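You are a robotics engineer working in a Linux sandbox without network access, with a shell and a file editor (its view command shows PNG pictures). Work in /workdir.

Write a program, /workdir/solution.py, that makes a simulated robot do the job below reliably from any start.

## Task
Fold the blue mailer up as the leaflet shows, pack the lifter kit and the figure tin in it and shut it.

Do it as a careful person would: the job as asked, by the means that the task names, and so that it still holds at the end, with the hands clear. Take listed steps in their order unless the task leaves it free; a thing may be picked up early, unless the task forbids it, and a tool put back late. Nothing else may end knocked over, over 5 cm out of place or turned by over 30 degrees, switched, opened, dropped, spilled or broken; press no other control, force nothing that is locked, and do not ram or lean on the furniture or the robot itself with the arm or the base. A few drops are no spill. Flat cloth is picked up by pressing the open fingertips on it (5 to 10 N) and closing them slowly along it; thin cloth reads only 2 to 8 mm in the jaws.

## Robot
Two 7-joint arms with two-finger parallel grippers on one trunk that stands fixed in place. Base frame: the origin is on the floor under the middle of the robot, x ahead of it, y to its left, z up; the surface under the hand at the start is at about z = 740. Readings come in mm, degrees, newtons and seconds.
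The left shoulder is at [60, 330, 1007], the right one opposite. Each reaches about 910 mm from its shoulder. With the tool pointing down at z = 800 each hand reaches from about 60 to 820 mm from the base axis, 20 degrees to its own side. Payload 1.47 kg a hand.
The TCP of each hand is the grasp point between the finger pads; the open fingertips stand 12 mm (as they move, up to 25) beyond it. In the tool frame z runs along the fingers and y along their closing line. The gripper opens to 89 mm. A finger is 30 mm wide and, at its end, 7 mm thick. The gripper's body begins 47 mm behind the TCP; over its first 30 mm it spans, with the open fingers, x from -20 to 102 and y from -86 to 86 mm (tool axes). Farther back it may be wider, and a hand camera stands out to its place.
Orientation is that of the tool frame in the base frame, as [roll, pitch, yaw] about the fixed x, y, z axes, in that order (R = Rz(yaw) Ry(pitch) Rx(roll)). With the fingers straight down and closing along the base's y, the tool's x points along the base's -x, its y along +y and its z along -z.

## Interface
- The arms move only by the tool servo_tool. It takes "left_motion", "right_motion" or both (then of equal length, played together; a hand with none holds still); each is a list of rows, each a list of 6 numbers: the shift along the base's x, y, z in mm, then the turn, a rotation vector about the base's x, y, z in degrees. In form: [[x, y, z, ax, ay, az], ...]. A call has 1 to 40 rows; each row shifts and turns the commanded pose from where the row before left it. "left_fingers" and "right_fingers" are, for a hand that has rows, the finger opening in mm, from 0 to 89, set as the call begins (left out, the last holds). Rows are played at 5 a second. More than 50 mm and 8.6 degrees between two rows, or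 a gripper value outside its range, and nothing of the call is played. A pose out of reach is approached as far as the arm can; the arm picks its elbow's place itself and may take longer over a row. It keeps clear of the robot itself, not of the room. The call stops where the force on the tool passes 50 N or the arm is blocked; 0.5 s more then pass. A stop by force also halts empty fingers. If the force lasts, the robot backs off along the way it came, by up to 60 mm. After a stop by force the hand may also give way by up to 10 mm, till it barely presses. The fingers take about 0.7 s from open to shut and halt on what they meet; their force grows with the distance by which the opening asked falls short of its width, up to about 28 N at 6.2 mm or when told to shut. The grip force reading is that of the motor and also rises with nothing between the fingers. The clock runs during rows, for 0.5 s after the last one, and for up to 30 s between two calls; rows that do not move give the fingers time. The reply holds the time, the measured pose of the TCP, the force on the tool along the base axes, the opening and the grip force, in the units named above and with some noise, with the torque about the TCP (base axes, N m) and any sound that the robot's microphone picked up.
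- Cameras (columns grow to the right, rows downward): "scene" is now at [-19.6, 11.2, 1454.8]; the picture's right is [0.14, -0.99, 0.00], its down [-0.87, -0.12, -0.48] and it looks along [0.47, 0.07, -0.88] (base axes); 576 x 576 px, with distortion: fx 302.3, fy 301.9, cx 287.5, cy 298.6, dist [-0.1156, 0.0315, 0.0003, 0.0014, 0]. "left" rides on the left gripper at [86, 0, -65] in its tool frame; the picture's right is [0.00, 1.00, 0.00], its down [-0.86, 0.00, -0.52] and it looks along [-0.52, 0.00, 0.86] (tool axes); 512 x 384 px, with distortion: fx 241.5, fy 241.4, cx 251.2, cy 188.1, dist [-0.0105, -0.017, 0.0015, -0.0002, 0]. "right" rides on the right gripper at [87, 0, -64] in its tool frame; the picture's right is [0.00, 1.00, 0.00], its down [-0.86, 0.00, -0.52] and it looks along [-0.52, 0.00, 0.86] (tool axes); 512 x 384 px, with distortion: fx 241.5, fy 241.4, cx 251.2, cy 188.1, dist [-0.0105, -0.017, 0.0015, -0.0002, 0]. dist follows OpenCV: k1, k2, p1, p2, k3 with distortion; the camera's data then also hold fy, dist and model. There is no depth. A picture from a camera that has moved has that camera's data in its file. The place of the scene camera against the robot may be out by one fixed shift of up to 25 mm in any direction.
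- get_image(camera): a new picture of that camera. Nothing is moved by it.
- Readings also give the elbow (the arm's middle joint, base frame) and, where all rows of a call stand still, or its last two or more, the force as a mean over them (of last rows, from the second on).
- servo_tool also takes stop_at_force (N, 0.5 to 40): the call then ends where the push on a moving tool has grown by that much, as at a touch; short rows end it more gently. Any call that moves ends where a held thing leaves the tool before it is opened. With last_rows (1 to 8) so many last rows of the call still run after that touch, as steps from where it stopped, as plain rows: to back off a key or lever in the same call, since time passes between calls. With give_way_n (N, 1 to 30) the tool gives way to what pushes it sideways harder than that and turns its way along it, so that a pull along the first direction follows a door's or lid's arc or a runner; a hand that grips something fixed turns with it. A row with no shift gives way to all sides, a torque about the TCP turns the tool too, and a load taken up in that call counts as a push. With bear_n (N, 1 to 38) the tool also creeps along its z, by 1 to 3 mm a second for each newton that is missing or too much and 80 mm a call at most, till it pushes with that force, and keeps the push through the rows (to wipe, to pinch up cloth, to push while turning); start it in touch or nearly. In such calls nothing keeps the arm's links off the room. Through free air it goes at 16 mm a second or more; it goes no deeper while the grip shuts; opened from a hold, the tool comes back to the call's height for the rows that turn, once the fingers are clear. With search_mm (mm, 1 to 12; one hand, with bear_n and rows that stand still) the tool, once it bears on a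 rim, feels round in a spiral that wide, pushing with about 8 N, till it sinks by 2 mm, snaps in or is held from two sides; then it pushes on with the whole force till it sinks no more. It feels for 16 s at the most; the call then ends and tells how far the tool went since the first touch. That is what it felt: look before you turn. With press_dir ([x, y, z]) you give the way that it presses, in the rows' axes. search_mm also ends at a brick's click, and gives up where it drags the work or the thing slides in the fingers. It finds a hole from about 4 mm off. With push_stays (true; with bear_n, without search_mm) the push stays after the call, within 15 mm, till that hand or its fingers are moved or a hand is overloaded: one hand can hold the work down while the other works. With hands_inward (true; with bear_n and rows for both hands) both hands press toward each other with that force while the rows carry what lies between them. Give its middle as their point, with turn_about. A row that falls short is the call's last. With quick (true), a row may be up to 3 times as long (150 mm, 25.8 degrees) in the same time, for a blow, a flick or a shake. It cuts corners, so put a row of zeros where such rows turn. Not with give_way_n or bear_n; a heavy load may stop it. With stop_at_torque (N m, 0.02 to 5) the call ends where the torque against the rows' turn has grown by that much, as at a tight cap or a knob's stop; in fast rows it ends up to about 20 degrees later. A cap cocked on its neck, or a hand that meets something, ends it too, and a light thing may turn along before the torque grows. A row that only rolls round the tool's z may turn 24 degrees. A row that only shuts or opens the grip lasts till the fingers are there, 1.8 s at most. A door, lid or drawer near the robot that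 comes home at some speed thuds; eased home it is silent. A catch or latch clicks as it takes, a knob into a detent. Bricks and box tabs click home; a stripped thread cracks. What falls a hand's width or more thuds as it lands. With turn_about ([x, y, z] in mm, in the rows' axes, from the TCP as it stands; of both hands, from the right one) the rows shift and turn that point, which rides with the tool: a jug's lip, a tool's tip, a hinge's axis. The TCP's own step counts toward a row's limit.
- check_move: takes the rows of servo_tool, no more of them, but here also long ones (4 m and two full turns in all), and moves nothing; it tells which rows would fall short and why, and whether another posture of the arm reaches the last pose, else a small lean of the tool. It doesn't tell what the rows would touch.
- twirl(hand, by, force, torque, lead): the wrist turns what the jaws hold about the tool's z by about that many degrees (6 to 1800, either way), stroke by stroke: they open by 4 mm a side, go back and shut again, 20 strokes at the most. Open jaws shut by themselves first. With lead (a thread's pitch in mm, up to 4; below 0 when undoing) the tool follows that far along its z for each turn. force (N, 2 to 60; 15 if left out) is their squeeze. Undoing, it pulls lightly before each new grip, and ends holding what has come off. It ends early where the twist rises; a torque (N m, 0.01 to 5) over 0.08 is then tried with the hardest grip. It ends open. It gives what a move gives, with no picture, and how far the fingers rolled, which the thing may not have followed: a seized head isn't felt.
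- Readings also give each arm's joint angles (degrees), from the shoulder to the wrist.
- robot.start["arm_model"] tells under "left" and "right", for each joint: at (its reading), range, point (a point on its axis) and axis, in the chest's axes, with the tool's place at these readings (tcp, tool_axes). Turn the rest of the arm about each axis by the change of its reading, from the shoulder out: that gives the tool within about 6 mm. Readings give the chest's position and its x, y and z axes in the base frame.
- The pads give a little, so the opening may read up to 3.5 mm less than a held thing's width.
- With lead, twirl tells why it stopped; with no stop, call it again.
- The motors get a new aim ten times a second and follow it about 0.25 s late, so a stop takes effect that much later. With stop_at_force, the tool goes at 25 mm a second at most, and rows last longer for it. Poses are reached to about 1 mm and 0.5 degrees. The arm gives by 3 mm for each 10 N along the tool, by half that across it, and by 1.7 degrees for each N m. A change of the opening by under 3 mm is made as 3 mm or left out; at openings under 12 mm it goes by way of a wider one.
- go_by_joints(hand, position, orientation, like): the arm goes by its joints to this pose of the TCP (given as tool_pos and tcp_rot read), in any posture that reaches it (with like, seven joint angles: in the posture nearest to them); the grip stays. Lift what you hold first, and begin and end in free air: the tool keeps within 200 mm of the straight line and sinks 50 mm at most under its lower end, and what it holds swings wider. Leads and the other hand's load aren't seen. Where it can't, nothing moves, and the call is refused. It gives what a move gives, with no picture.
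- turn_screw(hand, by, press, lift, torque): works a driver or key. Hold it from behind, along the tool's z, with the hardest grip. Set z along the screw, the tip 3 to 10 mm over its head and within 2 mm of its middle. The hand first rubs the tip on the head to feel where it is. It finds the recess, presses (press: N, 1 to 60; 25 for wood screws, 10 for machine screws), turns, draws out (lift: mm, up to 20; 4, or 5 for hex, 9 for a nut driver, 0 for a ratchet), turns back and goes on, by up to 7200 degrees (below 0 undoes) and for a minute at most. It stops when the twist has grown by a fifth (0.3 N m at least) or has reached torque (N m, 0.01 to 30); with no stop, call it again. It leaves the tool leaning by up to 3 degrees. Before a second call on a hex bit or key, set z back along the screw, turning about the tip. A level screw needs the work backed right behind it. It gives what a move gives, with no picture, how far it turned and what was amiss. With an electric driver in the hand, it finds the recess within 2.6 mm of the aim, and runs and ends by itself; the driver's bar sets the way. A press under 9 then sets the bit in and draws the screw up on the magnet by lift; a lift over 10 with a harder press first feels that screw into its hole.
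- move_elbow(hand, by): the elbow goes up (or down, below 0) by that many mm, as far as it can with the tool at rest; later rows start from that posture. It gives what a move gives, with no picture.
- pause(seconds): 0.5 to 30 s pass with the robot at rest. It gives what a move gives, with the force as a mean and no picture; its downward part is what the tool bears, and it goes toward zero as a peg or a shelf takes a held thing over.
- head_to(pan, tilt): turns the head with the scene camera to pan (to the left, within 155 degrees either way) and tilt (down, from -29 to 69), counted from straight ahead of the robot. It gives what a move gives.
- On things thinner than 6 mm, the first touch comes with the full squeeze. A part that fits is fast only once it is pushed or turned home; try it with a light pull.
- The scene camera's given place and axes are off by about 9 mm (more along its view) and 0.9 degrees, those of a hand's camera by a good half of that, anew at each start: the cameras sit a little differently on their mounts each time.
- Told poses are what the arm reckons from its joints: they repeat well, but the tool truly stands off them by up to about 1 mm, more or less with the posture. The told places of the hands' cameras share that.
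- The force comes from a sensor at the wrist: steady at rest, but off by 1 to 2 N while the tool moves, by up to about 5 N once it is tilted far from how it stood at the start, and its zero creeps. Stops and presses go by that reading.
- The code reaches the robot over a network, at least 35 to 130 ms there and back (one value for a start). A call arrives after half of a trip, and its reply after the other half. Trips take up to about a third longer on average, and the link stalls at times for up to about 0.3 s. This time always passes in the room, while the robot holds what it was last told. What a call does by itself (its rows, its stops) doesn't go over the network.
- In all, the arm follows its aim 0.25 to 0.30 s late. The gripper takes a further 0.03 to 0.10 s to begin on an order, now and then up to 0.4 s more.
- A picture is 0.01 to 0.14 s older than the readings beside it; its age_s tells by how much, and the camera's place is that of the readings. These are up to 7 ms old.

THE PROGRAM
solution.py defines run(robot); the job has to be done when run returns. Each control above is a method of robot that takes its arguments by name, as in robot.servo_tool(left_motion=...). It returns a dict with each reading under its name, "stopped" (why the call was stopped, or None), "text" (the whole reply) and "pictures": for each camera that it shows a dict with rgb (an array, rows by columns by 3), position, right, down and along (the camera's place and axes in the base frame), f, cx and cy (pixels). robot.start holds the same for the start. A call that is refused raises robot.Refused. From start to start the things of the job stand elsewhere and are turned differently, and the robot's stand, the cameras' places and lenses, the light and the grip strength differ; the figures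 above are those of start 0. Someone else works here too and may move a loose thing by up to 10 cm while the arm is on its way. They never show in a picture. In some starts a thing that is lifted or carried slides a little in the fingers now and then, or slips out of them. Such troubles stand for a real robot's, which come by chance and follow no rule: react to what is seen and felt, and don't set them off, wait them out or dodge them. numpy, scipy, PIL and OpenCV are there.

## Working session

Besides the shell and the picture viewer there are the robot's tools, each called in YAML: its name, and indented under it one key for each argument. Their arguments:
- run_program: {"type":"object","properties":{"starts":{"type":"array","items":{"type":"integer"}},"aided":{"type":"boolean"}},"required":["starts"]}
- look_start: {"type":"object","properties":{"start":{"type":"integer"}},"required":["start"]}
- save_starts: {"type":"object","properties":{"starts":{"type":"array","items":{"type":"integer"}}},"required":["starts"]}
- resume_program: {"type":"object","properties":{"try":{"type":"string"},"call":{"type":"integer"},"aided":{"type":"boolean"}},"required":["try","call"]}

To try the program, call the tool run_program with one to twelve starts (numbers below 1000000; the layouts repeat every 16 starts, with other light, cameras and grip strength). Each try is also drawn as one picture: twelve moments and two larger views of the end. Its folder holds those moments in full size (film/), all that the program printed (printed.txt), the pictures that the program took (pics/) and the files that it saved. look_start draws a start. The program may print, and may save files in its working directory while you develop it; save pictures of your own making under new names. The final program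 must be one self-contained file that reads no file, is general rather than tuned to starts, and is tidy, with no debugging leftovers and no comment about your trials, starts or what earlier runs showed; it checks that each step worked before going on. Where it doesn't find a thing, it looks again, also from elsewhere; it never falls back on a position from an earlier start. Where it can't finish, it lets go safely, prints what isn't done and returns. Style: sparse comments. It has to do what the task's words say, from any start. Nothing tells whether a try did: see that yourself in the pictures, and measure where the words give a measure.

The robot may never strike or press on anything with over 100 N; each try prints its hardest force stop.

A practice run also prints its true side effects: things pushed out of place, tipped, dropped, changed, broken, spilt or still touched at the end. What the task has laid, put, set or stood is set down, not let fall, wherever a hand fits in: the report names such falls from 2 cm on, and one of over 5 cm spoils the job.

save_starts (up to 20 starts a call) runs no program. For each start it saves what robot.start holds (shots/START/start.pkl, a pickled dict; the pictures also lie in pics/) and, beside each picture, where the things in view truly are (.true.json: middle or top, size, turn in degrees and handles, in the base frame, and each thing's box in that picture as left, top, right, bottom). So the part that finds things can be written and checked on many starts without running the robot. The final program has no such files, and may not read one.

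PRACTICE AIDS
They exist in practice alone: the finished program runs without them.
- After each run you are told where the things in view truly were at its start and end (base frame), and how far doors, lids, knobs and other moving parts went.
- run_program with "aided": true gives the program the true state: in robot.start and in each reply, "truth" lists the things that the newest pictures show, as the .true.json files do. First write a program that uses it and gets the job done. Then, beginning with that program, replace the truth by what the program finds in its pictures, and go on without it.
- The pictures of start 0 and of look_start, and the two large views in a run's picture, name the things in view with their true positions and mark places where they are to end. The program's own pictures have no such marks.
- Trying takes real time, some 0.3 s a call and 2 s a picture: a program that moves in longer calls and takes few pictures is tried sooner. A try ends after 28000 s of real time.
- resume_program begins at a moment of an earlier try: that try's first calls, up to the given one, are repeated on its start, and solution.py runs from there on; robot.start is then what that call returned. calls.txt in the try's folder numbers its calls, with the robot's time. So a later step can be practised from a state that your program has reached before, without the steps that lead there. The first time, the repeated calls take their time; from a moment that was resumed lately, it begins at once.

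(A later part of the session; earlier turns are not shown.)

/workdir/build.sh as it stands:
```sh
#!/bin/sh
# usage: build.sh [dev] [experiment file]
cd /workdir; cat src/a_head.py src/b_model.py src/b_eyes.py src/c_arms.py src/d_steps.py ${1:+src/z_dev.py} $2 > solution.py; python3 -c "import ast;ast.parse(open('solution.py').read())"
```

run_program:
  starts: [429]
  aided: true

```text
start 429: the program ran to its end; ended at 690 s after 423 calls; force stops 0; side effects: none; picture: runs/074_start429/film.png
truly, at the start (base frame, mm): blue mailer middle [523.0, 218.0, 741.0], turned -74.0 degrees; lifter kit middle [513.0, -137.0, 759.0], turned 17.0 degrees; blue mailer inside top [527.0, 219.0, 743.0], turned -74.0 degrees; figure tin middle [537.0, -234.0, 758.0], turned 10.0 degrees; swap goods board middle [525.0, -185.0, 745.0], turned 14.0 degrees; blue mailer right inner wall middle [575.0, 36.0, 741.0], turned to -0.0 degrees (shut 90.0, open 0.0); blue mailer right wall top middle [565.0, 69.0, 741.0], turned to -0.0 degrees (shut 90.0, open 0.0); blue mailer front wall middle [443.0, 195.0, 741.0], turned to 0.0 degrees (shut 90.0, open 0.0); blue mailer left front ear middle [415.0, 299.0, 741.0], turned to -0.0 degrees (shut 90.0, open 0.0); blue mailer right front ear middle [474.0, 92.0, 741.0], turned to -0.0 degrees (shut 90.0, open 0.0); blue mailer right outer wall middle [556.0, 102.0, 741.0], turned to -0.0 degrees (shut 90.0, open 0.0); blue mailer left outer wall middle [490.0, 333.0, 741.0], turned to -0.0 degrees (shut 90.0, open 0.0); blue mailer left wall top middle [480.0, 366.0, 741.0], turned to -0.0 degrees (shut 90.0, open 0.0); blue mailer left inner wall middle [471.0, 399.0, 741.0], turned to -0.0 degrees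 (shut 90.0, open 0.0); blue mailer back wall middle [603.0, 240.0, 741.0], turned to -0.0 degrees (shut 90.0, open 0.0); blue mailer right back ear middle [631.0, 137.0, 741.0], turned to 0.0 degrees (shut 90.0, open 0.0)
truly, at the end (base frame, mm): blue mailer left wall top middle [409.0, 242.0, 804.0], turned to 92.1 degrees (shut 90.0, open 0.0); blue mailer right wall top middle [423.0, 73.0, 805.0], turned to 89.4 degrees (shut 90.0, open 0.0); blue mailer left lid wing middle [411.0, 234.0, 780.0], turned to 90.3 degrees (shut 90.0, open 0.0); blue mailer left outer wall middle [408.0, 246.0, 773.0], turned to 89.6 degrees (shut 90.0, open 0.0); blue mailer left inner wall middle [409.0, 239.0, 774.0], turned to 87.3 degrees (shut 90.0, open 0.0); blue mailer right outer wall middle [423.0, 69.0, 773.0], turned to 89.6 degrees (shut 90.0, open 0.0); blue mailer right lid wing middle [424.0, 81.0, 779.0], turned to 90.6 degrees (shut 90.0, open 0.0); blue mailer right inner wall middle [423.0, 76.0, 774.0], turned to 90.0 degrees (shut 90.0, open 0.0); blue mailer lid middle [416.0, 157.0, 803.0], turned to 91.1 degrees (shut 90.0, open 0.0); blue mailer front wall middle [364.0, 153.0, 773.0], turned to 89.2 degrees (shut 90.0, open 0.0); blue mailer back wall middle [466.0, 162.0, 773.0], turned to 91.1 degrees (shut 90.0, open 0.0); swap goods board middle [525.0, -185.0, 745.0], turned 14.0 degrees
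truly, parts that move: blue mailer right inner wall turns from 90 (shut) to 0 (open) degrees: -0 at the start, -0 to 109.6 on the way, 90 at the end; blue mailer right wall top turns from 90 (shut) to 0 (open) degrees: -0 at the start, -0 to 99 on the way, 89.4 at the end; blue mailer front wall turns from 90 (shut) to 0 (open) degrees: 0 at the start, -20.7 to 146.5 on the way, 89.2 at the end; blue mailer left front ear turns from 90 (shut) to 0 (open) degrees: -0 at the start, -22.7 to 153.6 on the way, 90 at the end; blue mailer right front ear turns from 90 (shut) to 0 (open) degrees: -0 at the start, -22.7 to 153.9 on the way, 89.4 at the end; blue mailer right outer wall turns from 90 (shut) to 0 (open) degrees: -0 at the start, -0.1 to 90.4 on the way, 89.6 at the end; blue mailer left outer wall turns from 90 (shut) to 0 (open) degrees: -0 at the start, -0 to 90.4 on the way, 89.6 at the end; blue mailer left wall top turns from 90 (shut) to 0 (open) degrees: -0 at the start, -0 to 97.3 on the way, 92.1 at the end
 
412 tuck_in:1272<shut:1282  r[-38.3   0.3 100.9] e[-0.3  0.3 -0.2] F[0.3 0.5 1.1] w0.0 j[ 15  40  51  99 -36  59 -16] 
413 tuck_in:1273<shut:1282  r[-38.2   0.5  86.6] e[0.1 0.2 1.7] F[ 0.2 -0.2  0.9] w0.0 j[ 16  41  50  99 -37  58 -16] touch
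415 rest:772<shut:1283  r[ -30.2 -149.4  219.8] e[-0.2  0.6 -0.2] F[ 0.2 -0.3 -0.5] w0.0 j[-27   5  73 116  -5  62 -47] 
416 rest:774<shut:1283 go_by_joints right [-82  58 109 150 -12  26 -56] [143.8, -559.9, 1177.0] 
417 rest:775<shut:1283  r[ -37.2 -197.4  260. ] e[0.5 0.1 0.1] F[0.  0.4 0.3] w88.7 j[-82  58 109 149 -12  26 -56] 
418 rest:772<shut:1284  l[  1.9 200.5 166.6] e[-0.3  0.6 -5.5] F[ 0.2 -0.1 -0.4] w9.2 j[-118   15   84  139   39   74  -47] 
419 rest:774<shut:1284 go_by_joints left [-131   39  108  134   16   77 -109] [-16.0, 493.0, 1243.8] 
420 rest:775<shut:1284  l[ -1.9 200.8 260.5] e[ 0.1 -0.3  0.2] F[ 0.6 -1.  -0.6] w88.4 j[-131   39  108  134   16   77 -109] 
423 LOOK shut:1286 [413.9 157.4   5.6] err [-2.1  0.4  0.6] q [565   0] lid*=90/91  1s
........................................................................................................................................................................................................................................................................................................................................................................................................................................................................................................................................................................................................................................................................................................................................................................................................................................................................................................................................................................................................................................................................................................................................................................................................................................................................................................................................................................................................................................................................................................................................
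```

```bash
cd /workdir; grep -E "CALIB|LOOK|SPOT|Trouble|!!" runs/074_start429/printed.txt | cut -c1-165 | sed 's/<[a-z_]*:[0-9]*//' ; grep -E "feel_for|pry_front_edge.*touch" runs/074_start429/printed.txt | grep touch | cut -c1-110
```

```text
CALIB 2.578356519987229 [522.8 217.2  16.3] [[-3.0, -2.9, -2.5, 0.2, 0.2, -0.2, -0.3], [4.6, 7.0, -14.5, 1.1, -0.4, -1.1, 0.1], [4.7, -18.9, -6.7, -0.1, 0.2, -1.4, -
CALIB 7.17656477508695 [522.6 217.   16.5] [[-2.3, -2.8, -2.3, 0.2, 0.1, -0.4, -0.4], [2.7, 5.9, -13.3, 1.0, -0.3, -1.4, 0.1], [6.8, -19.2, -6.7, -0.1, 0.1, -1.7, -0
37 SPOT lifter kit scene (array([ 519.3, -137.5,  750.4]), 18) err (array([ 6.3, -0.5,  0.9]), np.float64(0.6))
37 SPOT figure tin scene (array([ 545.7, -235.7,  749.4]), 12) err (array([ 8.7, -1.7, -0.1]), np.float64(2.1))
44 LOOK gather:822 [521.9 218.5  16.6] err [-1.1  0.5  0.6] q [712   7]   0s
49 LOOK confirm:762 [523.5 217.1  16.6] err [ 0.5 -0.9  0.6] q [416  39]   0s
63 LOOK gather:822 [479.7 179.    8. ] err [-0.3  0.   1. ] q [744   4]   0s
68 LOOK confirm:762 [480.2 179.9   8.2] err [0.2 0.9 1.2] q [383  27]   0s
74 LOOK confirm:762 [480.6 179.6   8.2] err [0.6 0.6 1.2] q [314  29] back*=2/-0  1s
84 LOOK confirm:762 [484.7 181.    7.4] err [0.7 1.  1.4] q [252  29] floor*=6/nan front*=-2/0 tilt=6 1s
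97 LOOK fold_front_wall:942 [488.7 175.5   8. ] err [-0.3  0.5  1. ] q [373  62 371  60 368  48] back*=45/45  7s
101 LOOK confirm:762 [429.7 159.4   2.4] err [-0.3 -0.6  0.4] q [386  28] back*=41/42  1s
111 LOOK fold_front_wall:952 [432.2 153.8   3.1] err [ 0.2 -0.2  1.1] q [704  34] floor*=-0/nan front*=84/nan back*=38/nan  1s
119 LOOK confirm:762 [433.9 151.7   3.5] err [ 1.9 -2.3  0.5] q [368  88 367  96 345  71] back*=40/39  7s
130 LOOK fold_back_wall:981 [429.6 153.6   3.9] err [-0.4 -0.4  0.9] q [679  50] front*=85/nan back*=80/nan  1s
132 SPOT lifter kit scene (array([ 519.6, -137.8,  750.3]), 18) err (array([ 6.6, -0.8,  0.8]), np.float64(1.1))
133 SPOT figure tin scene (array([ 545.7, -235.7,  749.4]), 12) err (array([ 8.7, -1.7, -0.1]), np.float64(2.0))
140 LOOK confirm:762 [429.9 153.8   3.8] err [-0.1 -0.2  0.8] q [466  47] front*=83/84  0s
146 LOOK fold_ears:1010 [432.1 153.8   4.1] err [ 0.1 -0.2  1.1] q [412  36] back*=78/80 tilt=1 0s
150 LOOK confirm:762 [420.5 160.3   2.1] err [-0.5  0.3  1.1] q [401  35] back*=77/79 innR=5/0  0s
172 LOOK fold_ears:1020 [420.2 159.6   2.1] err [ 0.2 -0.4  1.1] q [712  30] front*=85/nan back*=75/nan earLf*=88/88 earLb*=88/87  1s
176 LOOK confirm:762 [419.3 159.9   2.2] err [-0.7 -0.1  1.2] q [515  50] front*=85/85  0s
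182 LOOK fold_ears:1010 [417.2 160.6   2.8] err [-1.8  0.6  0.8] q [452  26] back*=75/76  0s
204 LOOK fold_ears:1020 [418.6 160.1   2.9] err [-0.4  0.1  0.9] q [759   5] front*=85/nan back*=75/nan earRf*=85/87 earRb*=86/88  1s
208 LOOK confirm:762 [419.5 160.1   2.8] err [0.5 0.1 0.8] q [668  14]   0s
214 LOOK hold_tuck:1037 [414.5 158.6   3.4] err [ 0.5 -0.4  0.4] q [553  63]   0s
239 LOOK roll_side:1089 [418.7 158.6   3.6] err [-0.3 -0.4  0.6] q [464 134 469 105 521  75] earLb=83/89 outL*=90/90 topL=18/92 innL=67/87  4s
246 LOOK hold_tuck:1032 [418.  159.4   3.7] err [-1.   0.4  0.7] q [626  14] lid*=2/0  1s
250 LOOK confirm:762 [414.6 158.8   4. ] err [-4.4 -0.2  1. ] q [629  52]   0s
256 LOOK hold_tuck:1037 [413.2 158.9   4.4] err [-0.8 -0.1  0.4] q [530  18]  tilt=1 0s
281 LOOK roll_side:1089 [413.  159.8   4.6] err [-1.   0.8  0.6] q [465   9] outR*=89/nan  0s
293 LOOK fold_wing:1101 [413.9 159.5   4.5] err [-1.1  0.5  0.5] q [445  17] winR*=89/91  0s
300 LOOK hold_tuck:1032 [414.1 159.4   4.5] err [-0.9  0.4  0.5] q [561   6] lid*=-0/0  1s
304 LOOK confirm:762 [414.6 158.5   4.4] err [-0.4 -0.5  0.4] q [408  94 406  94 403 109]   2s
310 LOOK hold_tuck:1037 [415.7 158.    5.1] err [-0.3 -1.   1.1] q [403 106 406 104 404  83]   2s
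322 LOOK fold_wing:1101 [415.3 157.3   5. ] err [ 0.3 -0.7  1. ] q [406 118 407 118 404 113] winL*=90/90  2s
326 LOOK confirm:762 [415.5 159.1   4.6] err [0.5 1.1 0.6] q [236  49 237  38 237  42]   2s
342 LOOK lay_lid_back:1121 [415.2 158.4   5.2] err [-0.8  0.4  0.2] q [600  12] lid*=-49/-48 tuck*=74/73  1s
344 SPOT lifter kit right (array([ 513.4, -139.1,  751.8]), 18) err (array([ 0.4, -2.1,  2.3]), np.float64(1.0))
345 SPOT figure tin right (array([ 537.8, -237.2,  751.1]), 11) err (array([ 0.8, -3.2,  1.6]), np.float64(1.4))
347 SPOT lifter kit right (array([ 511.2, -139.8,  752.5]), 18) err (array([-1.8, -2.8,  3. ]), np.float64(1.0))
362 LOOK pack:1224 [415.2 158.4   5.2] err [-0.8  0.4  0.2] q [605  13]   0s
363 SPOT lifter kit right (array([413.4, 166.3, 739. ]), 97) err (array([-1.6,  4.3, -3.5]), np.float64(1.8))
365 SPOT figure tin right (array([ 535.6, -235.8,  750.6]), 11) err (array([-1.4, -1.8,  1.1]), np.float64(1.1))
367 SPOT figure tin right (array([ 533.6, -236.9,  751.8]), 11) err (array([-3.4, -2.9,  2.3]), np.float64(1.1))
382 LOOK pack:1224 [415.2 158.3   5.2] err [-0.8  0.3  0.2] q [614  10]   0s
383 SPOT figure tin right (array([415.7, 166.2, 760.3]), 96) err (array([ 0.7,  3.2, -1.2]), np.float64(1.1))
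391 LOOK confirm:762 [414.7 155.5   5.6] err [-1.3 -0.5  0.6] q [479   9] lid*=-49/-48 tuck*=74/73  1s
400 LOOK bring_lid_over:1253 [413.9 155.2   5.2] err [-2.1 -0.8  0.2] q [483   9] lid*=35/34 tuck*=72/73  1s
423 LOOK shut:1286 [413.9 157.4   5.6] err [-2.1  0.4  0.6] q [565   0] lid*=90/91  1s
51 feel_for:779<fold_front_wall:937  l[134.4  26.4  29.6] e[-0.  -0.1 10.8] F[-0.1 -0.1  0.2] w0.0 j[-41  48  
53 feel_for:779<fold_front_wall:937  r[-40.2 -26.5  31.3] e[-0.2 -0.2 12.8] F[ 0.  -0.2  0.3] w0.0 j[ 22  53  
70 feel_for:779<fold_front_wall:937  l[97.5 -4.9 26.3] e[ 0.2  0.4 13.6] F[ 0.1 -0.6  0.6] w0.0 j[-39  50  46 
76 pry_front_edge:877<fold_front_wall:937  r[-98.8 -30.4  28.4] e[ 0.2 -0.1  7.6] F[ 0.3 -0.5  0.3] w0.0 j[ 17
78 pry_front_edge:880<fold_front_wall:937  r[-124.   -29.7   25.2] e[0.4 0.  2.5] F[ 0.2  0.2 -0.5] w0.0 j[ 17
115 feel_for:779<fold_back_wall:972  r[  -0.2 -152.9   25.5] e[-0.  -0.1 12. ] F[0.  0.1 0.7] w0.0 j[ -42   66
```

```bash
cd /workdir; ./build.sh; echo "leftovers: $(grep -c 'Spy\|truth\|pickle\|open(' solution.py)  long lines: $(awk 'length>120' solution.py | wc -l)"; grep -n "^ *#\|print(" solution.py; rm -rf src_v10; cp -r src src_v10; cp solution.py /tmp/final_v10.py; md5sum solution.py
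```

```text
leftovers: 0  long lines: 0
21:# The mailer, mm: half the floor, then wall, lid and tuck flap from crease to crease.
30:# The table from above, in cells of 4 mm.
521:            # The right arm has to reach across to bend the front wall over.
1298:                print("Trouble:", trouble)
1315:            print(f"Not done ({trouble}):", ", ".join(step[0] for step in steps))
fc2bc10c63cfcbbcc0d2b7a01769c18a  solution.py
```

run_program:
  starts: [437,438,439,440,441,444,445,446,447,448]

```text
start 437: the program ran to its end; ended at 658 s after 408 calls; force stops 0; side effects: none; picture: runs/075_start437/film.png
truly, at the start (base frame, mm): blue mailer middle [508.0, 207.0, 741.0], turned -109.0 degrees; lifter kit middle [552.0, -245.0, 759.0], turned -133.0 degrees; blue mailer inside top [512.0, 206.0, 743.0], turned -109.0 degrees; figure tin middle [482.0, -173.0, 758.0], turned -140.0 degrees; blue mailer front wall middle [430.0, 234.0, 741.0], turned to 0.0 degrees (shut 90.0, open 0.0); blue mailer right front ear middle [396.0, 132.0, 741.0], turned to -0.0 degrees (shut 90.0, open 0.0); blue mailer left front ear middle [466.0, 336.0, 741.0], turned to -0.0 degrees (shut 90.0, open 0.0); blue mailer right outer wall middle [469.0, 94.0, 741.0], turned to -0.0 degrees (shut 90.0, open 0.0); blue mailer back wall middle [587.0, 180.0, 741.0], turned to -0.0 degrees (shut 90.0, open 0.0); blue mailer left outer wall middle [547.0, 321.0, 741.0], turned to -0.0 degrees (shut 90.0, open 0.0); swap goods board middle [517.0, -209.0, 745.0], turned -136.0 degrees; blue mailer right wall top middle [458.0, 61.0, 741.0], turned to -0.0 degrees (shut 90.0, open 0.0); blue mailer right back ear middle [550.0, 79.0, 741.0], turned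 to 0.0 degrees (shut 90.0, open 0.0); blue mailer left wall top middle [558.0, 354.0, 741.0], turned to -0.0 degrees (shut 90.0, open 0.0); blue mailer left back ear middle [620.0, 283.0, 741.0], turned to 0.0 degrees (shut 90.0, open 0.0); blue mailer right inner wall middle [446.0, 29.0, 741.0], turned to -0.0 degrees (shut 90.0, open 0.0)
truly, at the end (base frame, mm): blue mailer left wall top middle [415.0, 237.0, 804.0], turned to 93.6 degrees (shut 90.0, open 0.0); blue mailer right wall top middle [418.0, 67.0, 804.0], turned to 91.3 degrees (shut 90.0, open 0.0); blue mailer left lid wing middle [417.0, 229.0, 779.0], turned to 89.7 degrees (shut 90.0, open 0.0); blue mailer left outer wall middle [415.0, 241.0, 773.0], turned to 89.6 degrees (shut 90.0, open 0.0); blue mailer left inner wall middle [416.0, 234.0, 773.0], turned to 85.7 degrees (shut 90.0, open 0.0); blue mailer right lid wing middle [419.0, 75.0, 779.0], turned to 89.0 degrees (shut 90.0, open 0.0); blue mailer right outer wall middle [418.0, 64.0, 773.0], turned to 89.6 degrees (shut 90.0, open 0.0); blue mailer right inner wall middle [418.0, 71.0, 774.0], turned to 88.1 degrees (shut 90.0, open 0.0); blue mailer lid middle [417.0, 152.0, 802.0], turned to 91.2 degrees (shut 90.0, open 0.0); blue mailer front wall middle [365.0, 151.0, 773.0], turned to 89.2 degrees (shut 90.0, open 0.0); blue mailer back wall middle [468.0, 153.0, 773.0], turned to 91.2 degrees (shut 90.0, open 0.0); swap goods board middle [517.0, -209.0, 745.0], turned -136.0 degrees
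truly, parts that move: blue mailer front wall turns from 90 (shut) to 0 (open) degrees: 0 at the start, -18.3 to 146.1 on the way, 89.2 at the end; blue mailer right front ear turns from 90 (shut) to 0 (open) degrees: -0 at the start, -21.8 to 151.6 on the way, 89.4 at the end; blue mailer left front ear turns from 90 (shut) to 0 (open) degrees: -0 at the start, -21.8 to 153.3 on the way, 90 at the end; blue mailer right outer wall turns from 90 (shut) to 0 (open) degrees: -0 at the start, -0 to 90.4 on the way, 89.6 at the end; blue mailer back wall turns from 90 (shut) to 0 (open) degrees: -0 at the start, -0 to 143.8 on the way, 91.2 at the end; blue mailer left outer wall turns from 90 (shut) to 0 (open) degrees: -0 at the start, -0 to 90.4 on the way, 89.6 at the end; blue mailer right wall top turns from 90 (shut) to 0 (open) degrees: -0 at the start, -0 to 99.1 on the way, 91.3 at the end; blue mailer right back ear turns from 90 (shut) to 0 (open) degrees: 0 at the start, -16.6 to 155.8 on the way, 89.4 at the end

start 438: the program ran to its end; ended at 826 s after 473 calls; force stops 0; side effects: none; picture: runs/075_start438/film.png
truly, at the start (base frame, mm): blue mailer middle [370.0, 131.0, 741.0], turned -78.0 degrees; lifter kit middle [507.0, -256.0, 759.0], turned -118.0 degrees; blue mailer inside top [374.0, 132.0, 743.0], turned -78.0 degrees; figure tin middle [421.0, -204.0, 758.0], turned -125.0 degrees; blue mailer back wall middle [451.0, 148.0, 741.0], turned to -0.0 degrees (shut 90.0, open 0.0); blue mailer right back ear middle [472.0, 42.0, 741.0], turned to 0.0 degrees (shut 90.0, open 0.0); blue mailer lid middle [531.0, 164.0, 741.0], turned to -0.0 degrees (shut 90.0, open 0.0); blue mailer right lid wing middle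 [551.0, 66.0, 741.0], turned to 0.0 degrees (shut 90.0, open 0.0); blue mailer right outer wall middle [394.0, 13.0, 741.0], turned to -0.0 degrees (shut 90.0, open 0.0); blue mailer left back ear middle [428.0, 253.0, 741.0], turned to 0.0 degrees (shut 90.0, open 0.0); blue mailer left lid wing middle [511.0, 262.0, 741.0], turned to 0.0 degrees (shut 90.0, open 0.0); blue mailer right wall top middle [401.0, -21.0, 741.0], turned to -0.0 degrees (shut 90.0, open 0.0); blue mailer front wall middle [289.0, 114.0, 741.0], turned to 0.0 degrees (shut 90.0, open 0.0); blue mailer left outer wall middle [346.0, 248.0, 741.0], turned to -0.0 degrees (shut 90.0, open 0.0); blue mailer tuck flap middle [607.0, 180.0, 741.0], turned to -0.0 degrees (shut 90.0, open 0.0); blue mailer right front ear middle [312.0, 9.0, 741.0], turned to -0.0 degrees (shut 90.0, open 0.0)
truly, at the end (base frame, mm): blue mailer left wall top middle [409.0, 225.0, 804.0], turned to 91.6 degrees (shut 90.0, open 0.0); blue mailer right wall top middle [414.0, 55.0, 804.0], turned to 90.9 degrees (shut 90.0, open 0.0); blue mailer left lid wing middle [410.0, 217.0, 779.0], turned to 89.0 degrees (shut 90.0, open 0.0); blue mailer left outer wall middle [409.0, 229.0, 773.0], turned to 89.6 degrees (shut 90.0, open 0.0); blue mailer right outer wall middle [414.0, 52.0, 773.0], turned to 89.6 degrees (shut 90.0, open 0.0); blue mailer right lid wing middle [415.0, 63.0, 779.0], turned to 90.6 degrees (shut 90.0, open 0.0); blue mailer left inner wall middle [409.0, 221.0, 774.0], turned to 87.8 degrees (shut 90.0, open 0.0); blue mailer right inner wall middle [414.0, 59.0, 774.0], turned to 88.4 degrees (shut 90.0, open 0.0); blue mailer lid middle [412.0, 140.0, 802.0], turned to 91.2 degrees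 (shut 90.0, open 0.0); blue mailer front wall middle [359.0, 139.0, 773.0], turned to 89.3 degrees (shut 90.0, open 0.0); blue mailer back wall middle [462.0, 142.0, 773.0], turned to 91.1 degrees (shut 90.0, open 0.0); swap goods board middle [464.0, -230.0, 745.0], turned -121.0 degrees; mailer leaflet middle [743.0, 82.0, 873.0], turned -96.0 degrees
truly, parts that move: blue mailer back wall turns from 90 (shut) to 0 (open) degrees: -0 at the start, -0 to 143.2 on the way, 91.1 at the end; blue mailer right back ear turns from 90 (shut) to 0 (open) degrees: 0 at the start, -14.7 to 154.8 on the way, 89.4 at the end; blue mailer lid turns from 90 (shut) to 0 (open) degrees: -0 at the start, -101.8 to 91.5 on the way, 91.2 at the end; blue mailer right lid wing turns from 90 (shut) to 0 (open) degrees: 0 at the start, 0 to 158.5 on the way, 90.6 at the end; blue mailer right outer wall turns from 90 (shut) to 0 (open) degrees: -0 at the start, -0 to 90.4 on the way, 89.6 at the end; blue mailer left back ear turns from 90 (shut) to 0 (open) degrees: 0 at the start, -14.7 to 154.9 on the way, 89.4 at the end; blue mailer left lid wing turns from 90 (shut) to 0 (open) degrees: 0 at the start, 0 to 155.9 on the way, 89 at the end; blue mailer right wall top turns from 90 (shut) to 0 (open) degrees: -0 at the start, -0 to 99.2 on the way, 90.9 at the end
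Trouble: the front edge does not come up

start 439: the program ran to its end; ended at 690 s after 420 calls; force stops 0; side effects: none; picture: runs/075_start439/film.png
truly, at the start (base frame, mm): blue mailer middle [316.0, 176.0, 741.0], turned -95.0 degrees; lifter kit middle [426.0, -217.0, 759.0], turned 106.0 degrees; blue mailer inside top [320.0, 176.0, 743.0], turned -95.0 degrees; figure tin middle [524.0, -195.0, 758.0], turned 99.0 degrees; swap goods board middle [475.0, -206.0, 745.0], turned 103.0 degrees; blue mailer back wall middle [399.0, 168.0, 741.0], turned to -0.0 degrees (shut 90.0, open 0.0); blue mailer lid middle [480.0, 161.0, 741.0], turned to -0.0 degrees (shut 90.0, open 0.0); blue mailer left back ear middle [408.0, 276.0, 741.0], turned to 0.0 degrees (shut 90.0, open 0.0); blue mailer left lid wing middle [489.0, 260.0, 741.0], turned to 0.0 degrees (shut 90.0, open 0.0); blue mailer right back ear middle [387.0, 62.0, 741.0], turned to 0.0 degrees (shut 90.0, open 0.0); blue mailer right lid wing middle [470.0, 61.0, 741.0], turned to 0.0 degrees (shut 90.0, open 0.0); blue mailer tuck flap middle [557.0, 153.0, 741.0], turned to -0.0 degrees (shut 90.0, open 0.0); blue mailer left outer wall middle [328.0, 296.0, 741.0], turned to -0.0 degrees (shut 90.0, open 0.0); blue mailer right inner wall middle [298.0, -12.0, 741.0], turned to -0.0 degrees (shut 90.0, open 0.0); blue mailer right outer wall middle [305.0, 57.0, 741.0], turned to -0.0 degrees (shut 90.0, open 0.0); blue mailer right wall top middle [302.0, 22.0, 741.0], turned to -0.0 degrees (shut 90.0, open 0.0)
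truly, at the end (base frame, mm): blue mailer left wall top middle [406.0, 223.0, 804.0], turned to 91.4 degrees (shut 90.0, open 0.0); blue mailer right wall top middle [412.0, 53.0, 804.0], turned to 91.7 degrees (shut 90.0, open 0.0); blue mailer left lid wing middle [408.0, 215.0, 780.0], turned to 90.4 degrees (shut 90.0, open 0.0); blue mailer left outer wall middle [406.0, 226.0, 773.0], turned to 89.6 degrees (shut 90.0, open 0.0); blue mailer right lid wing middle [413.0, 61.0, 780.0], turned to 89.9 degrees (shut 90.0, open 0.0); blue mailer right outer wall middle [412.0, 49.0, 773.0], turned to 89.6 degrees (shut 90.0, open 0.0); blue mailer left inner wall middle [406.0, 219.0, 774.0], turned to 87.9 degrees (shut 90.0, open 0.0); blue mailer right inner wall middle [412.0, 57.0, 774.0], turned to 87.7 degrees (shut 90.0, open 0.0); blue mailer lid middle [410.0, 138.0, 803.0], turned to 91.0 degrees (shut 90.0, open 0.0); blue mailer tuck flap middle [360.0, 136.0, 773.0], turned to 88.6 degrees (shut 90.0, open 0.0); blue mailer front wall middle [357.0, 136.0, 773.0], turned to 89.3 degrees (shut 90.0, open 0.0); swap goods board middle [475.0, -206.0, 745.0], turned 103.0 degrees; blue mailer back wall middle [460.0, 140.0, 773.0], turned to 91.1 degrees (shut 90.0, open 0.0); mailer leaflet middle [731.0, 227.0, 873.0], turned -76.0 degrees
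truly, parts that move: blue mailer back wall turns from 90 (shut) to 0 (open) degrees: -0 at the start, -0 to 143.3 on the way, 91.1 at the end; blue mailer lid turns from 90 (shut) to 0 (open) degrees: -0 at the start, -101.1 to 91.4 on the way, 91 at the end; blue mailer left back ear turns from 90 (shut) to 0 (open) degrees: 0 at the start, -14.9 to 153.6 on the way, 89.4 at the end; blue mailer left lid wing turns from 90 (shut) to 0 (open) degrees: 0 at the start, 0 to 158.6 on the way, 90.4 at the end; blue mailer right back ear turns from 90 (shut) to 0 (open) degrees: 0 at the start, -14.9 to 154.4 on the way, 89.4 at the end; blue mailer right lid wing turns from 90 (shut) to 0 (open) degrees: 0 at the start, 0 to 158 on the way, 89.9 at the end; blue mailer tuck flap turns from 90 (shut) to 0 (open) degrees: -0 at the start, -0.4 to 134.9 on the way, 88.6 at the end; blue mailer left outer wall turns from 90 (shut) to 0 (open) degrees: -0 at the start, -0 to 90.4 on the way, 89.6 at the end

start 440: the program ran to its end; ended at 723 s after 426 calls; force stops 0; side effects: none; picture: runs/075_start440/film.png
truly, at the start (base frame, mm): blue mailer middle [369.0, 71.0, 741.0], turned -116.0 degrees; lifter kit middle [434.0, -287.0, 759.0], turned 78.0 degrees; blue mailer inside top [373.0, 70.0, 743.0], turned -116.0 degrees; figure tin middle [530.0, -313.0, 758.0], turned 71.0 degrees; swap goods board middle [482.0, -300.0, 745.0], turned 75.0 degrees; blue mailer right lid wing middle [474.0, -90.0, 741.0], turned to 0.0 degrees (shut 90.0, open 0.0); blue mailer back wall middle [444.0, 35.0, 741.0], turned to -0.0 degrees (shut 90.0, open 0.0); blue mailer front wall middle [295.0, 107.0, 741.0], turned to 0.0 degrees (shut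 90.0, open 0.0); blue mailer left outer wall middle [421.0, 180.0, 741.0], turned to -0.0 degrees (shut 90.0, open 0.0); blue mailer left back ear middle [489.0, 133.0, 741.0], turned to 0.0 degrees (shut 90.0, open 0.0); blue mailer right back ear middle [396.0, -61.0, 741.0], turned to 0.0 degrees (shut 90.0, open 0.0); blue mailer left front ear middle [342.0, 204.0, 741.0], turned to -0.0 degrees (shut 90.0, open 0.0); blue mailer right outer wall middle [317.0, -37.0, 741.0], turned to -0.0 degrees (shut 90.0, open 0.0); blue mailer left wall top middle [436.0, 211.0, 741.0], turned to -0.0 degrees (shut 90.0, open 0.0); blue mailer right front ear middle [249.0, 10.0, 741.0], turned to -0.0 degrees (shut 90.0, open 0.0); blue mailer lid middle [518.0, 0.0, 741.0], turned to -0.0 degrees (shut 90.0, open 0.0)
truly, at the end (base frame, mm): blue mailer left wall top middle [418.0, 214.0, 804.0], turned to 91.4 degrees (shut 90.0, open 0.0); blue mailer right wall top middle [421.0, 44.0, 805.0], turned to 89.1 degrees (shut 90.0, open 0.0); blue mailer left lid wing middle [420.0, 206.0, 780.0], turned to 90.0 degrees (shut 90.0, open 0.0); blue mailer left outer wall middle [418.0, 217.0, 773.0], turned to 89.6 degrees (shut 90.0, open 0.0); blue mailer right outer wall middle [421.0, 40.0, 773.0], turned to 89.6 degrees (shut 90.0, open 0.0); blue mailer right lid wing middle [423.0, 52.0, 779.0], turned to 91.2 degrees (shut 90.0, open 0.0); blue mailer left inner wall middle [419.0, 210.0, 774.0], turned to 87.9 degrees (shut 90.0, open 0.0); blue mailer right inner wall middle [421.0, 48.0, 774.0], turned to 90.2 degrees (shut 90.0, open 0.0); blue mailer lid middle [420.0, 129.0, 803.0], turned to 91.1 degrees (shut 90.0, open 0.0); blue mailer front wall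 middle [368.0, 128.0, 773.0], turned to 89.2 degrees (shut 90.0, open 0.0); blue mailer back wall middle [471.0, 130.0, 773.0], turned to 91.2 degrees (shut 90.0, open 0.0); swap goods board middle [482.0, -300.0, 745.0], turned 75.0 degrees; mailer leaflet middle [773.0, -6.0, 873.0], turned -88.0 degrees
truly, parts that move: blue mailer right lid wing turns from 90 (shut) to 0 (open) degrees: 0 at the start, 0 to 160.2 on the way, 91.2 at the end; blue mailer back wall turns from 90 (shut) to 0 (open) degrees: -0 at the start, -0 to 143.5 on the way, 91.2 at the end; blue mailer front wall turns from 90 (shut) to 0 (open) degrees: 0 at the start, -19.4 to 146.7 on the way, 89.2 at the end; blue mailer left outer wall turns from 90 (shut) to 0 (open) degrees: -0 at the start, -0 to 90.4 on the way, 89.6 at the end; blue mailer left back ear turns from 90 (shut) to 0 (open) degrees: 0 at the start, -15.7 to 152.6 on the way, 89.4 at the end; blue mailer right back ear turns from 90 (shut) to 0 (open) degrees: 0 at the start, -15.7 to 152.8 on the way, 89.4 at the end; blue mailer left front ear turns from 90 (shut) to 0 (open) degrees: -0 at the start, -23.5 to 152.2 on the way, 90 at the end; blue mailer right outer wall turns from 90 (shut) to 0 (open) degrees: -0 at the start, -0 to 90.4 on the way, 89.6 at the end

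start 441: the program ran to its end; ended at 660 s after 400 calls; force stops 0; side effects: none; picture: runs/075_start441/film.png
truly, at the start (base frame, mm): blue mailer middle [391.0, 98.0, 741.0], turned -96.0 degrees; lifter kit middle [457.0, -238.0, 759.0], turned 113.0 degrees; blue mailer inside top [395.0, 98.0, 743.0], turned -96.0 degrees; figure tin middle [551.0, -204.0, 758.0], turned 106.0 degrees; swap goods board middle [504.0, -221.0, 745.0], turned 110.0 degrees; blue mailer left outer wall middle [403.0, 218.0, 741.0], turned to -0.0 degrees (shut 90.0, open 0.0); blue mailer left back ear middle [483.0, 197.0, 741.0], turned to 0.0 degrees (shut 90.0, open 0.0); blue mailer left wall top middle [406.0, 252.0, 741.0], turned to -0.0 degrees (shut 90.0, open 0.0); blue mailer back wall middle [473.0, 90.0, 741.0], turned to -0.0 degrees (shut 90.0, open 0.0); blue mailer left inner wall middle [410.0, 286.0, 741.0], turned to -0.0 degrees (shut 90.0, open 0.0); blue mailer left front ear middle [320.0, 213.0, 741.0], turned to -0.0 degrees (shut 90.0, open 0.0); blue mailer left lid wing middle [564.0, 181.0, 741.0], turned to 0.0 degrees (shut 90.0, open 0.0); blue mailer front wall middle [308.0, 107.0, 741.0], turned to 0.0 degrees (shut 90.0, open 0.0); blue mailer lid middle [554.0, 82.0, 741.0], turned to -0.0 degrees (shut 90.0, open 0.0); blue mailer right back ear middle [461.0, -17.0, 741.0], turned to 0.0 degrees (shut 90.0, open 0.0); blue mailer right outer wall middle [379.0, -21.0, 741.0], turned to -0.0 degrees (shut 90.0, open 0.0)
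truly, at the end (base frame, mm): blue mailer left wall top middle [416.0, 213.0, 804.0], turned to 92.0 degrees (shut 90.0, open 0.0); blue mailer right wall top middle [422.0, 42.0, 805.0], turned to 90.3 degrees (shut 90.0, open 0.0); blue mailer left outer wall middle [415.0, 216.0, 773.0], turned to 89.6 degrees (shut 90.0, open 0.0); blue mailer left lid wing middle [417.0, 204.0, 779.0], turned to 90.9 degrees (shut 90.0, open 0.0); blue mailer right lid wing middle [423.0, 51.0, 779.0], turned to 90.1 degrees (shut 90.0, open 0.0); blue mailer right outer wall middle [422.0, 39.0, 773.0], turned to 89.6 degrees (shut 90.0, open 0.0); blue mailer left inner wall middle [416.0, 209.0, 774.0], turned to 87.4 degrees (shut 90.0, open 0.0); blue mailer right inner wall middle [422.0, 46.0, 774.0], turned to 89.0 degrees (shut 90.0, open 0.0); blue mailer lid middle [419.0, 128.0, 803.0], turned to 91.1 degrees (shut 90.0, open 0.0); blue mailer tuck flap middle [370.0, 126.0, 773.0], turned to 88.5 degrees (shut 90.0, open 0.0); blue mailer front wall middle [367.0, 126.0, 773.0], turned to 89.2 degrees (shut 90.0, open 0.0); blue mailer back wall middle [469.0, 129.0, 773.0], turned to 91.1 degrees (shut 90.0, open 0.0); swap goods board middle [504.0, -221.0, 745.0], turned 110.0 degrees
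truly, parts that move: blue mailer left outer wall turns from 90 (shut) to 0 (open) degrees: -0 at the start, -0 to 90.4 on the way, 89.6 at the end; blue mailer left back ear turns from 90 (shut) to 0 (open) degrees: 0 at the start, -16.3 to 154.2 on the way, 89.4 at the end; blue mailer left wall top turns from 90 (shut) to 0 (open) degrees: -0 at the start, -0 to 97.8 on the way, 92 at the end; blue mailer back wall turns from 90 (shut) to 0 (open) degrees: -0 at the start, -0 to 143.8 on the way, 91.1 at the end; blue mailer left inner wall turns from 90 (shut) to 0 (open) degrees: -0 at the start, -0 to 106.8 on the way, 87.4 at the end; blue mailer left front ear turns from 90 (shut) to 0 (open) degrees: -0 at the start, -23.4 to 153 on the way, 90 at the end; blue mailer left lid wing turns from 90 (shut) to 0 (open) degrees: 0 at the start, 0 to 159.5 on the way, 90.9 at the end; blue mailer front wall turns from 90 (shut) to 0 (open) degrees: 0 at the start, -19.8 to 146.7 on the way, 89.2 at the end

start 444: the program ran to its end; ended at 763 s after 441 calls; force stops 0; side effects: none; picture: runs/075_start444/film.png
truly, at the start (base frame, mm): blue mailer middle [353.0, 183.0, 741.0], turned -83.0 degrees; lifter kit middle [455.0, -86.0, 759.0], turned 32.0 degrees; blue mailer inside top [357.0, 184.0, 743.0], turned -83.0 degrees; figure tin middle [503.0, -174.0, 758.0], turned 25.0 degrees; blue mailer left back ear middle [421.0, 299.0, 741.0], turned to 0.0 degrees (shut 90.0, open 0.0); blue mailer left lid wing middle [504.0, 302.0, 741.0], turned to 0.0 degrees (shut 90.0, open 0.0); blue mailer back wall middle [435.0, 193.0, 741.0], turned to -0.0 degrees (shut 90.0, open 0.0); blue mailer left outer wall middle [339.0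, 302.0, 741.0], turned to -0.0 degrees (shut 90.0, open 0.0); swap goods board middle [479.0, -130.0, 745.0], turned 29.0 degrees; blue mailer lid middle [516.0, 202.0, 741.0], turned to -0.0 degrees (shut 90.0, open 0.0); blue mailer left wall top middle [335.0, 337.0, 741.0], turned to -0.0 degrees (shut 90.0, open 0.0); blue mailer left inner wall middle [331.0, 371.0, 741.0], turned to -0.0 degrees (shut 90.0, open 0.0); blue mailer tuck flap middle [593.0, 211.0, 741.0], turned to -0.0 degrees (shut 90.0, open 0.0); blue mailer right inner wall middle [374.0, -4.0, 741.0], turned to -0.0 degrees (shut 90.0, open 0.0); blue mailer left front ear middle [259.0, 280.0, 741.0], turned to -0.0 degrees (shut 90.0, open 0.0); blue mailer right lid wing middle [527.0, 103.0, 741.0], turned to 0.0 degrees (shut 90.0, open 0.0)
truly, at the end (base frame, mm): blue mailer left wall top middle [386.0, 302.0, 804.0], turned to 92.7 degrees (shut 90.0, open 0.0); blue mailer right wall top middle [394.0, 131.0, 805.0], turned to 88.8 degrees (shut 90.0, open 0.0); blue mailer left outer wall middle [386.0, 305.0, 773.0], turned to 89.6 degrees (shut 90.0, open 0.0); blue mailer left lid wing middle [388.0, 293.0, 779.0], turned to 90.9 degrees (shut 90.0, open 0.0); blue mailer right lid wing middle [395.0, 139.0, 779.0], turned to 89.1 degrees (shut 90.0, open 0.0); blue mailer right outer wall middle [394.0, 128.0, 773.0], turned to 89.6 degrees (shut 90.0, open 0.0); blue mailer left inner wall middle [386.0, 298.0, 774.0], turned to 86.6 degrees (shut 90.0, open 0.0); blue mailer right inner wall middle [393.0, 135.0, 774.0], turned to 90.5 degrees (shut 90.0, open 0.0); blue mailer lid middle [390.0, 217.0, 802.0], turned to 91.4 degrees (shut 90.0, open 0.0); blue mailer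 front wall middle [338.0, 214.0, 773.0], turned to 89.3 degrees (shut 90.0, open 0.0); blue mailer tuck flap middle [341.0, 214.0, 772.0], turned to 88.2 degrees (shut 90.0, open 0.0); blue mailer back wall middle [441.0, 219.0, 773.0], turned to 91.1 degrees (shut 90.0, open 0.0); swap goods board middle [479.0, -131.0, 745.0], turned 29.0 degrees; mailer leaflet middle [762.0, 158.0, 873.0], turned -82.0 degrees
truly, parts that move: blue mailer left back ear turns from 90 (shut) to 0 (open) degrees: 0 at the start, -16.5 to 155.2 on the way, 89.8 at the end; blue mailer left lid wing turns from 90 (shut) to 0 (open) degrees: 0 at the start, 0 to 158.6 on the way, 90.9 at the end; blue mailer back wall turns from 90 (shut) to 0 (open) degrees: -0 at the start, -0 to 143.8 on the way, 91.1 at the end; blue mailer left outer wall turns from 90 (shut) to 0 (open) degrees: -0 at the start, -0 to 90.3 on the way, 89.6 at the end; blue mailer lid turns from 90 (shut) to 0 (open) degrees: -0 at the start, -100.7 to 91.5 on the way, 91.4 at the end; blue mailer left wall top turns from 90 (shut) to 0 (open) degrees: -0 at the start, -0 to 97.3 on the way, 92.7 at the end; blue mailer left inner wall turns from 90 (shut) to 0 (open) degrees: -0 at the start, -0 to 108.4 on the way, 86.6 at the end; blue mailer tuck flap turns from 90 (shut) to 0 (open) degrees: -0 at the start, -1 to 134 on the way, 88.2 at the end
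Trouble: the figure tin is not in the jaws

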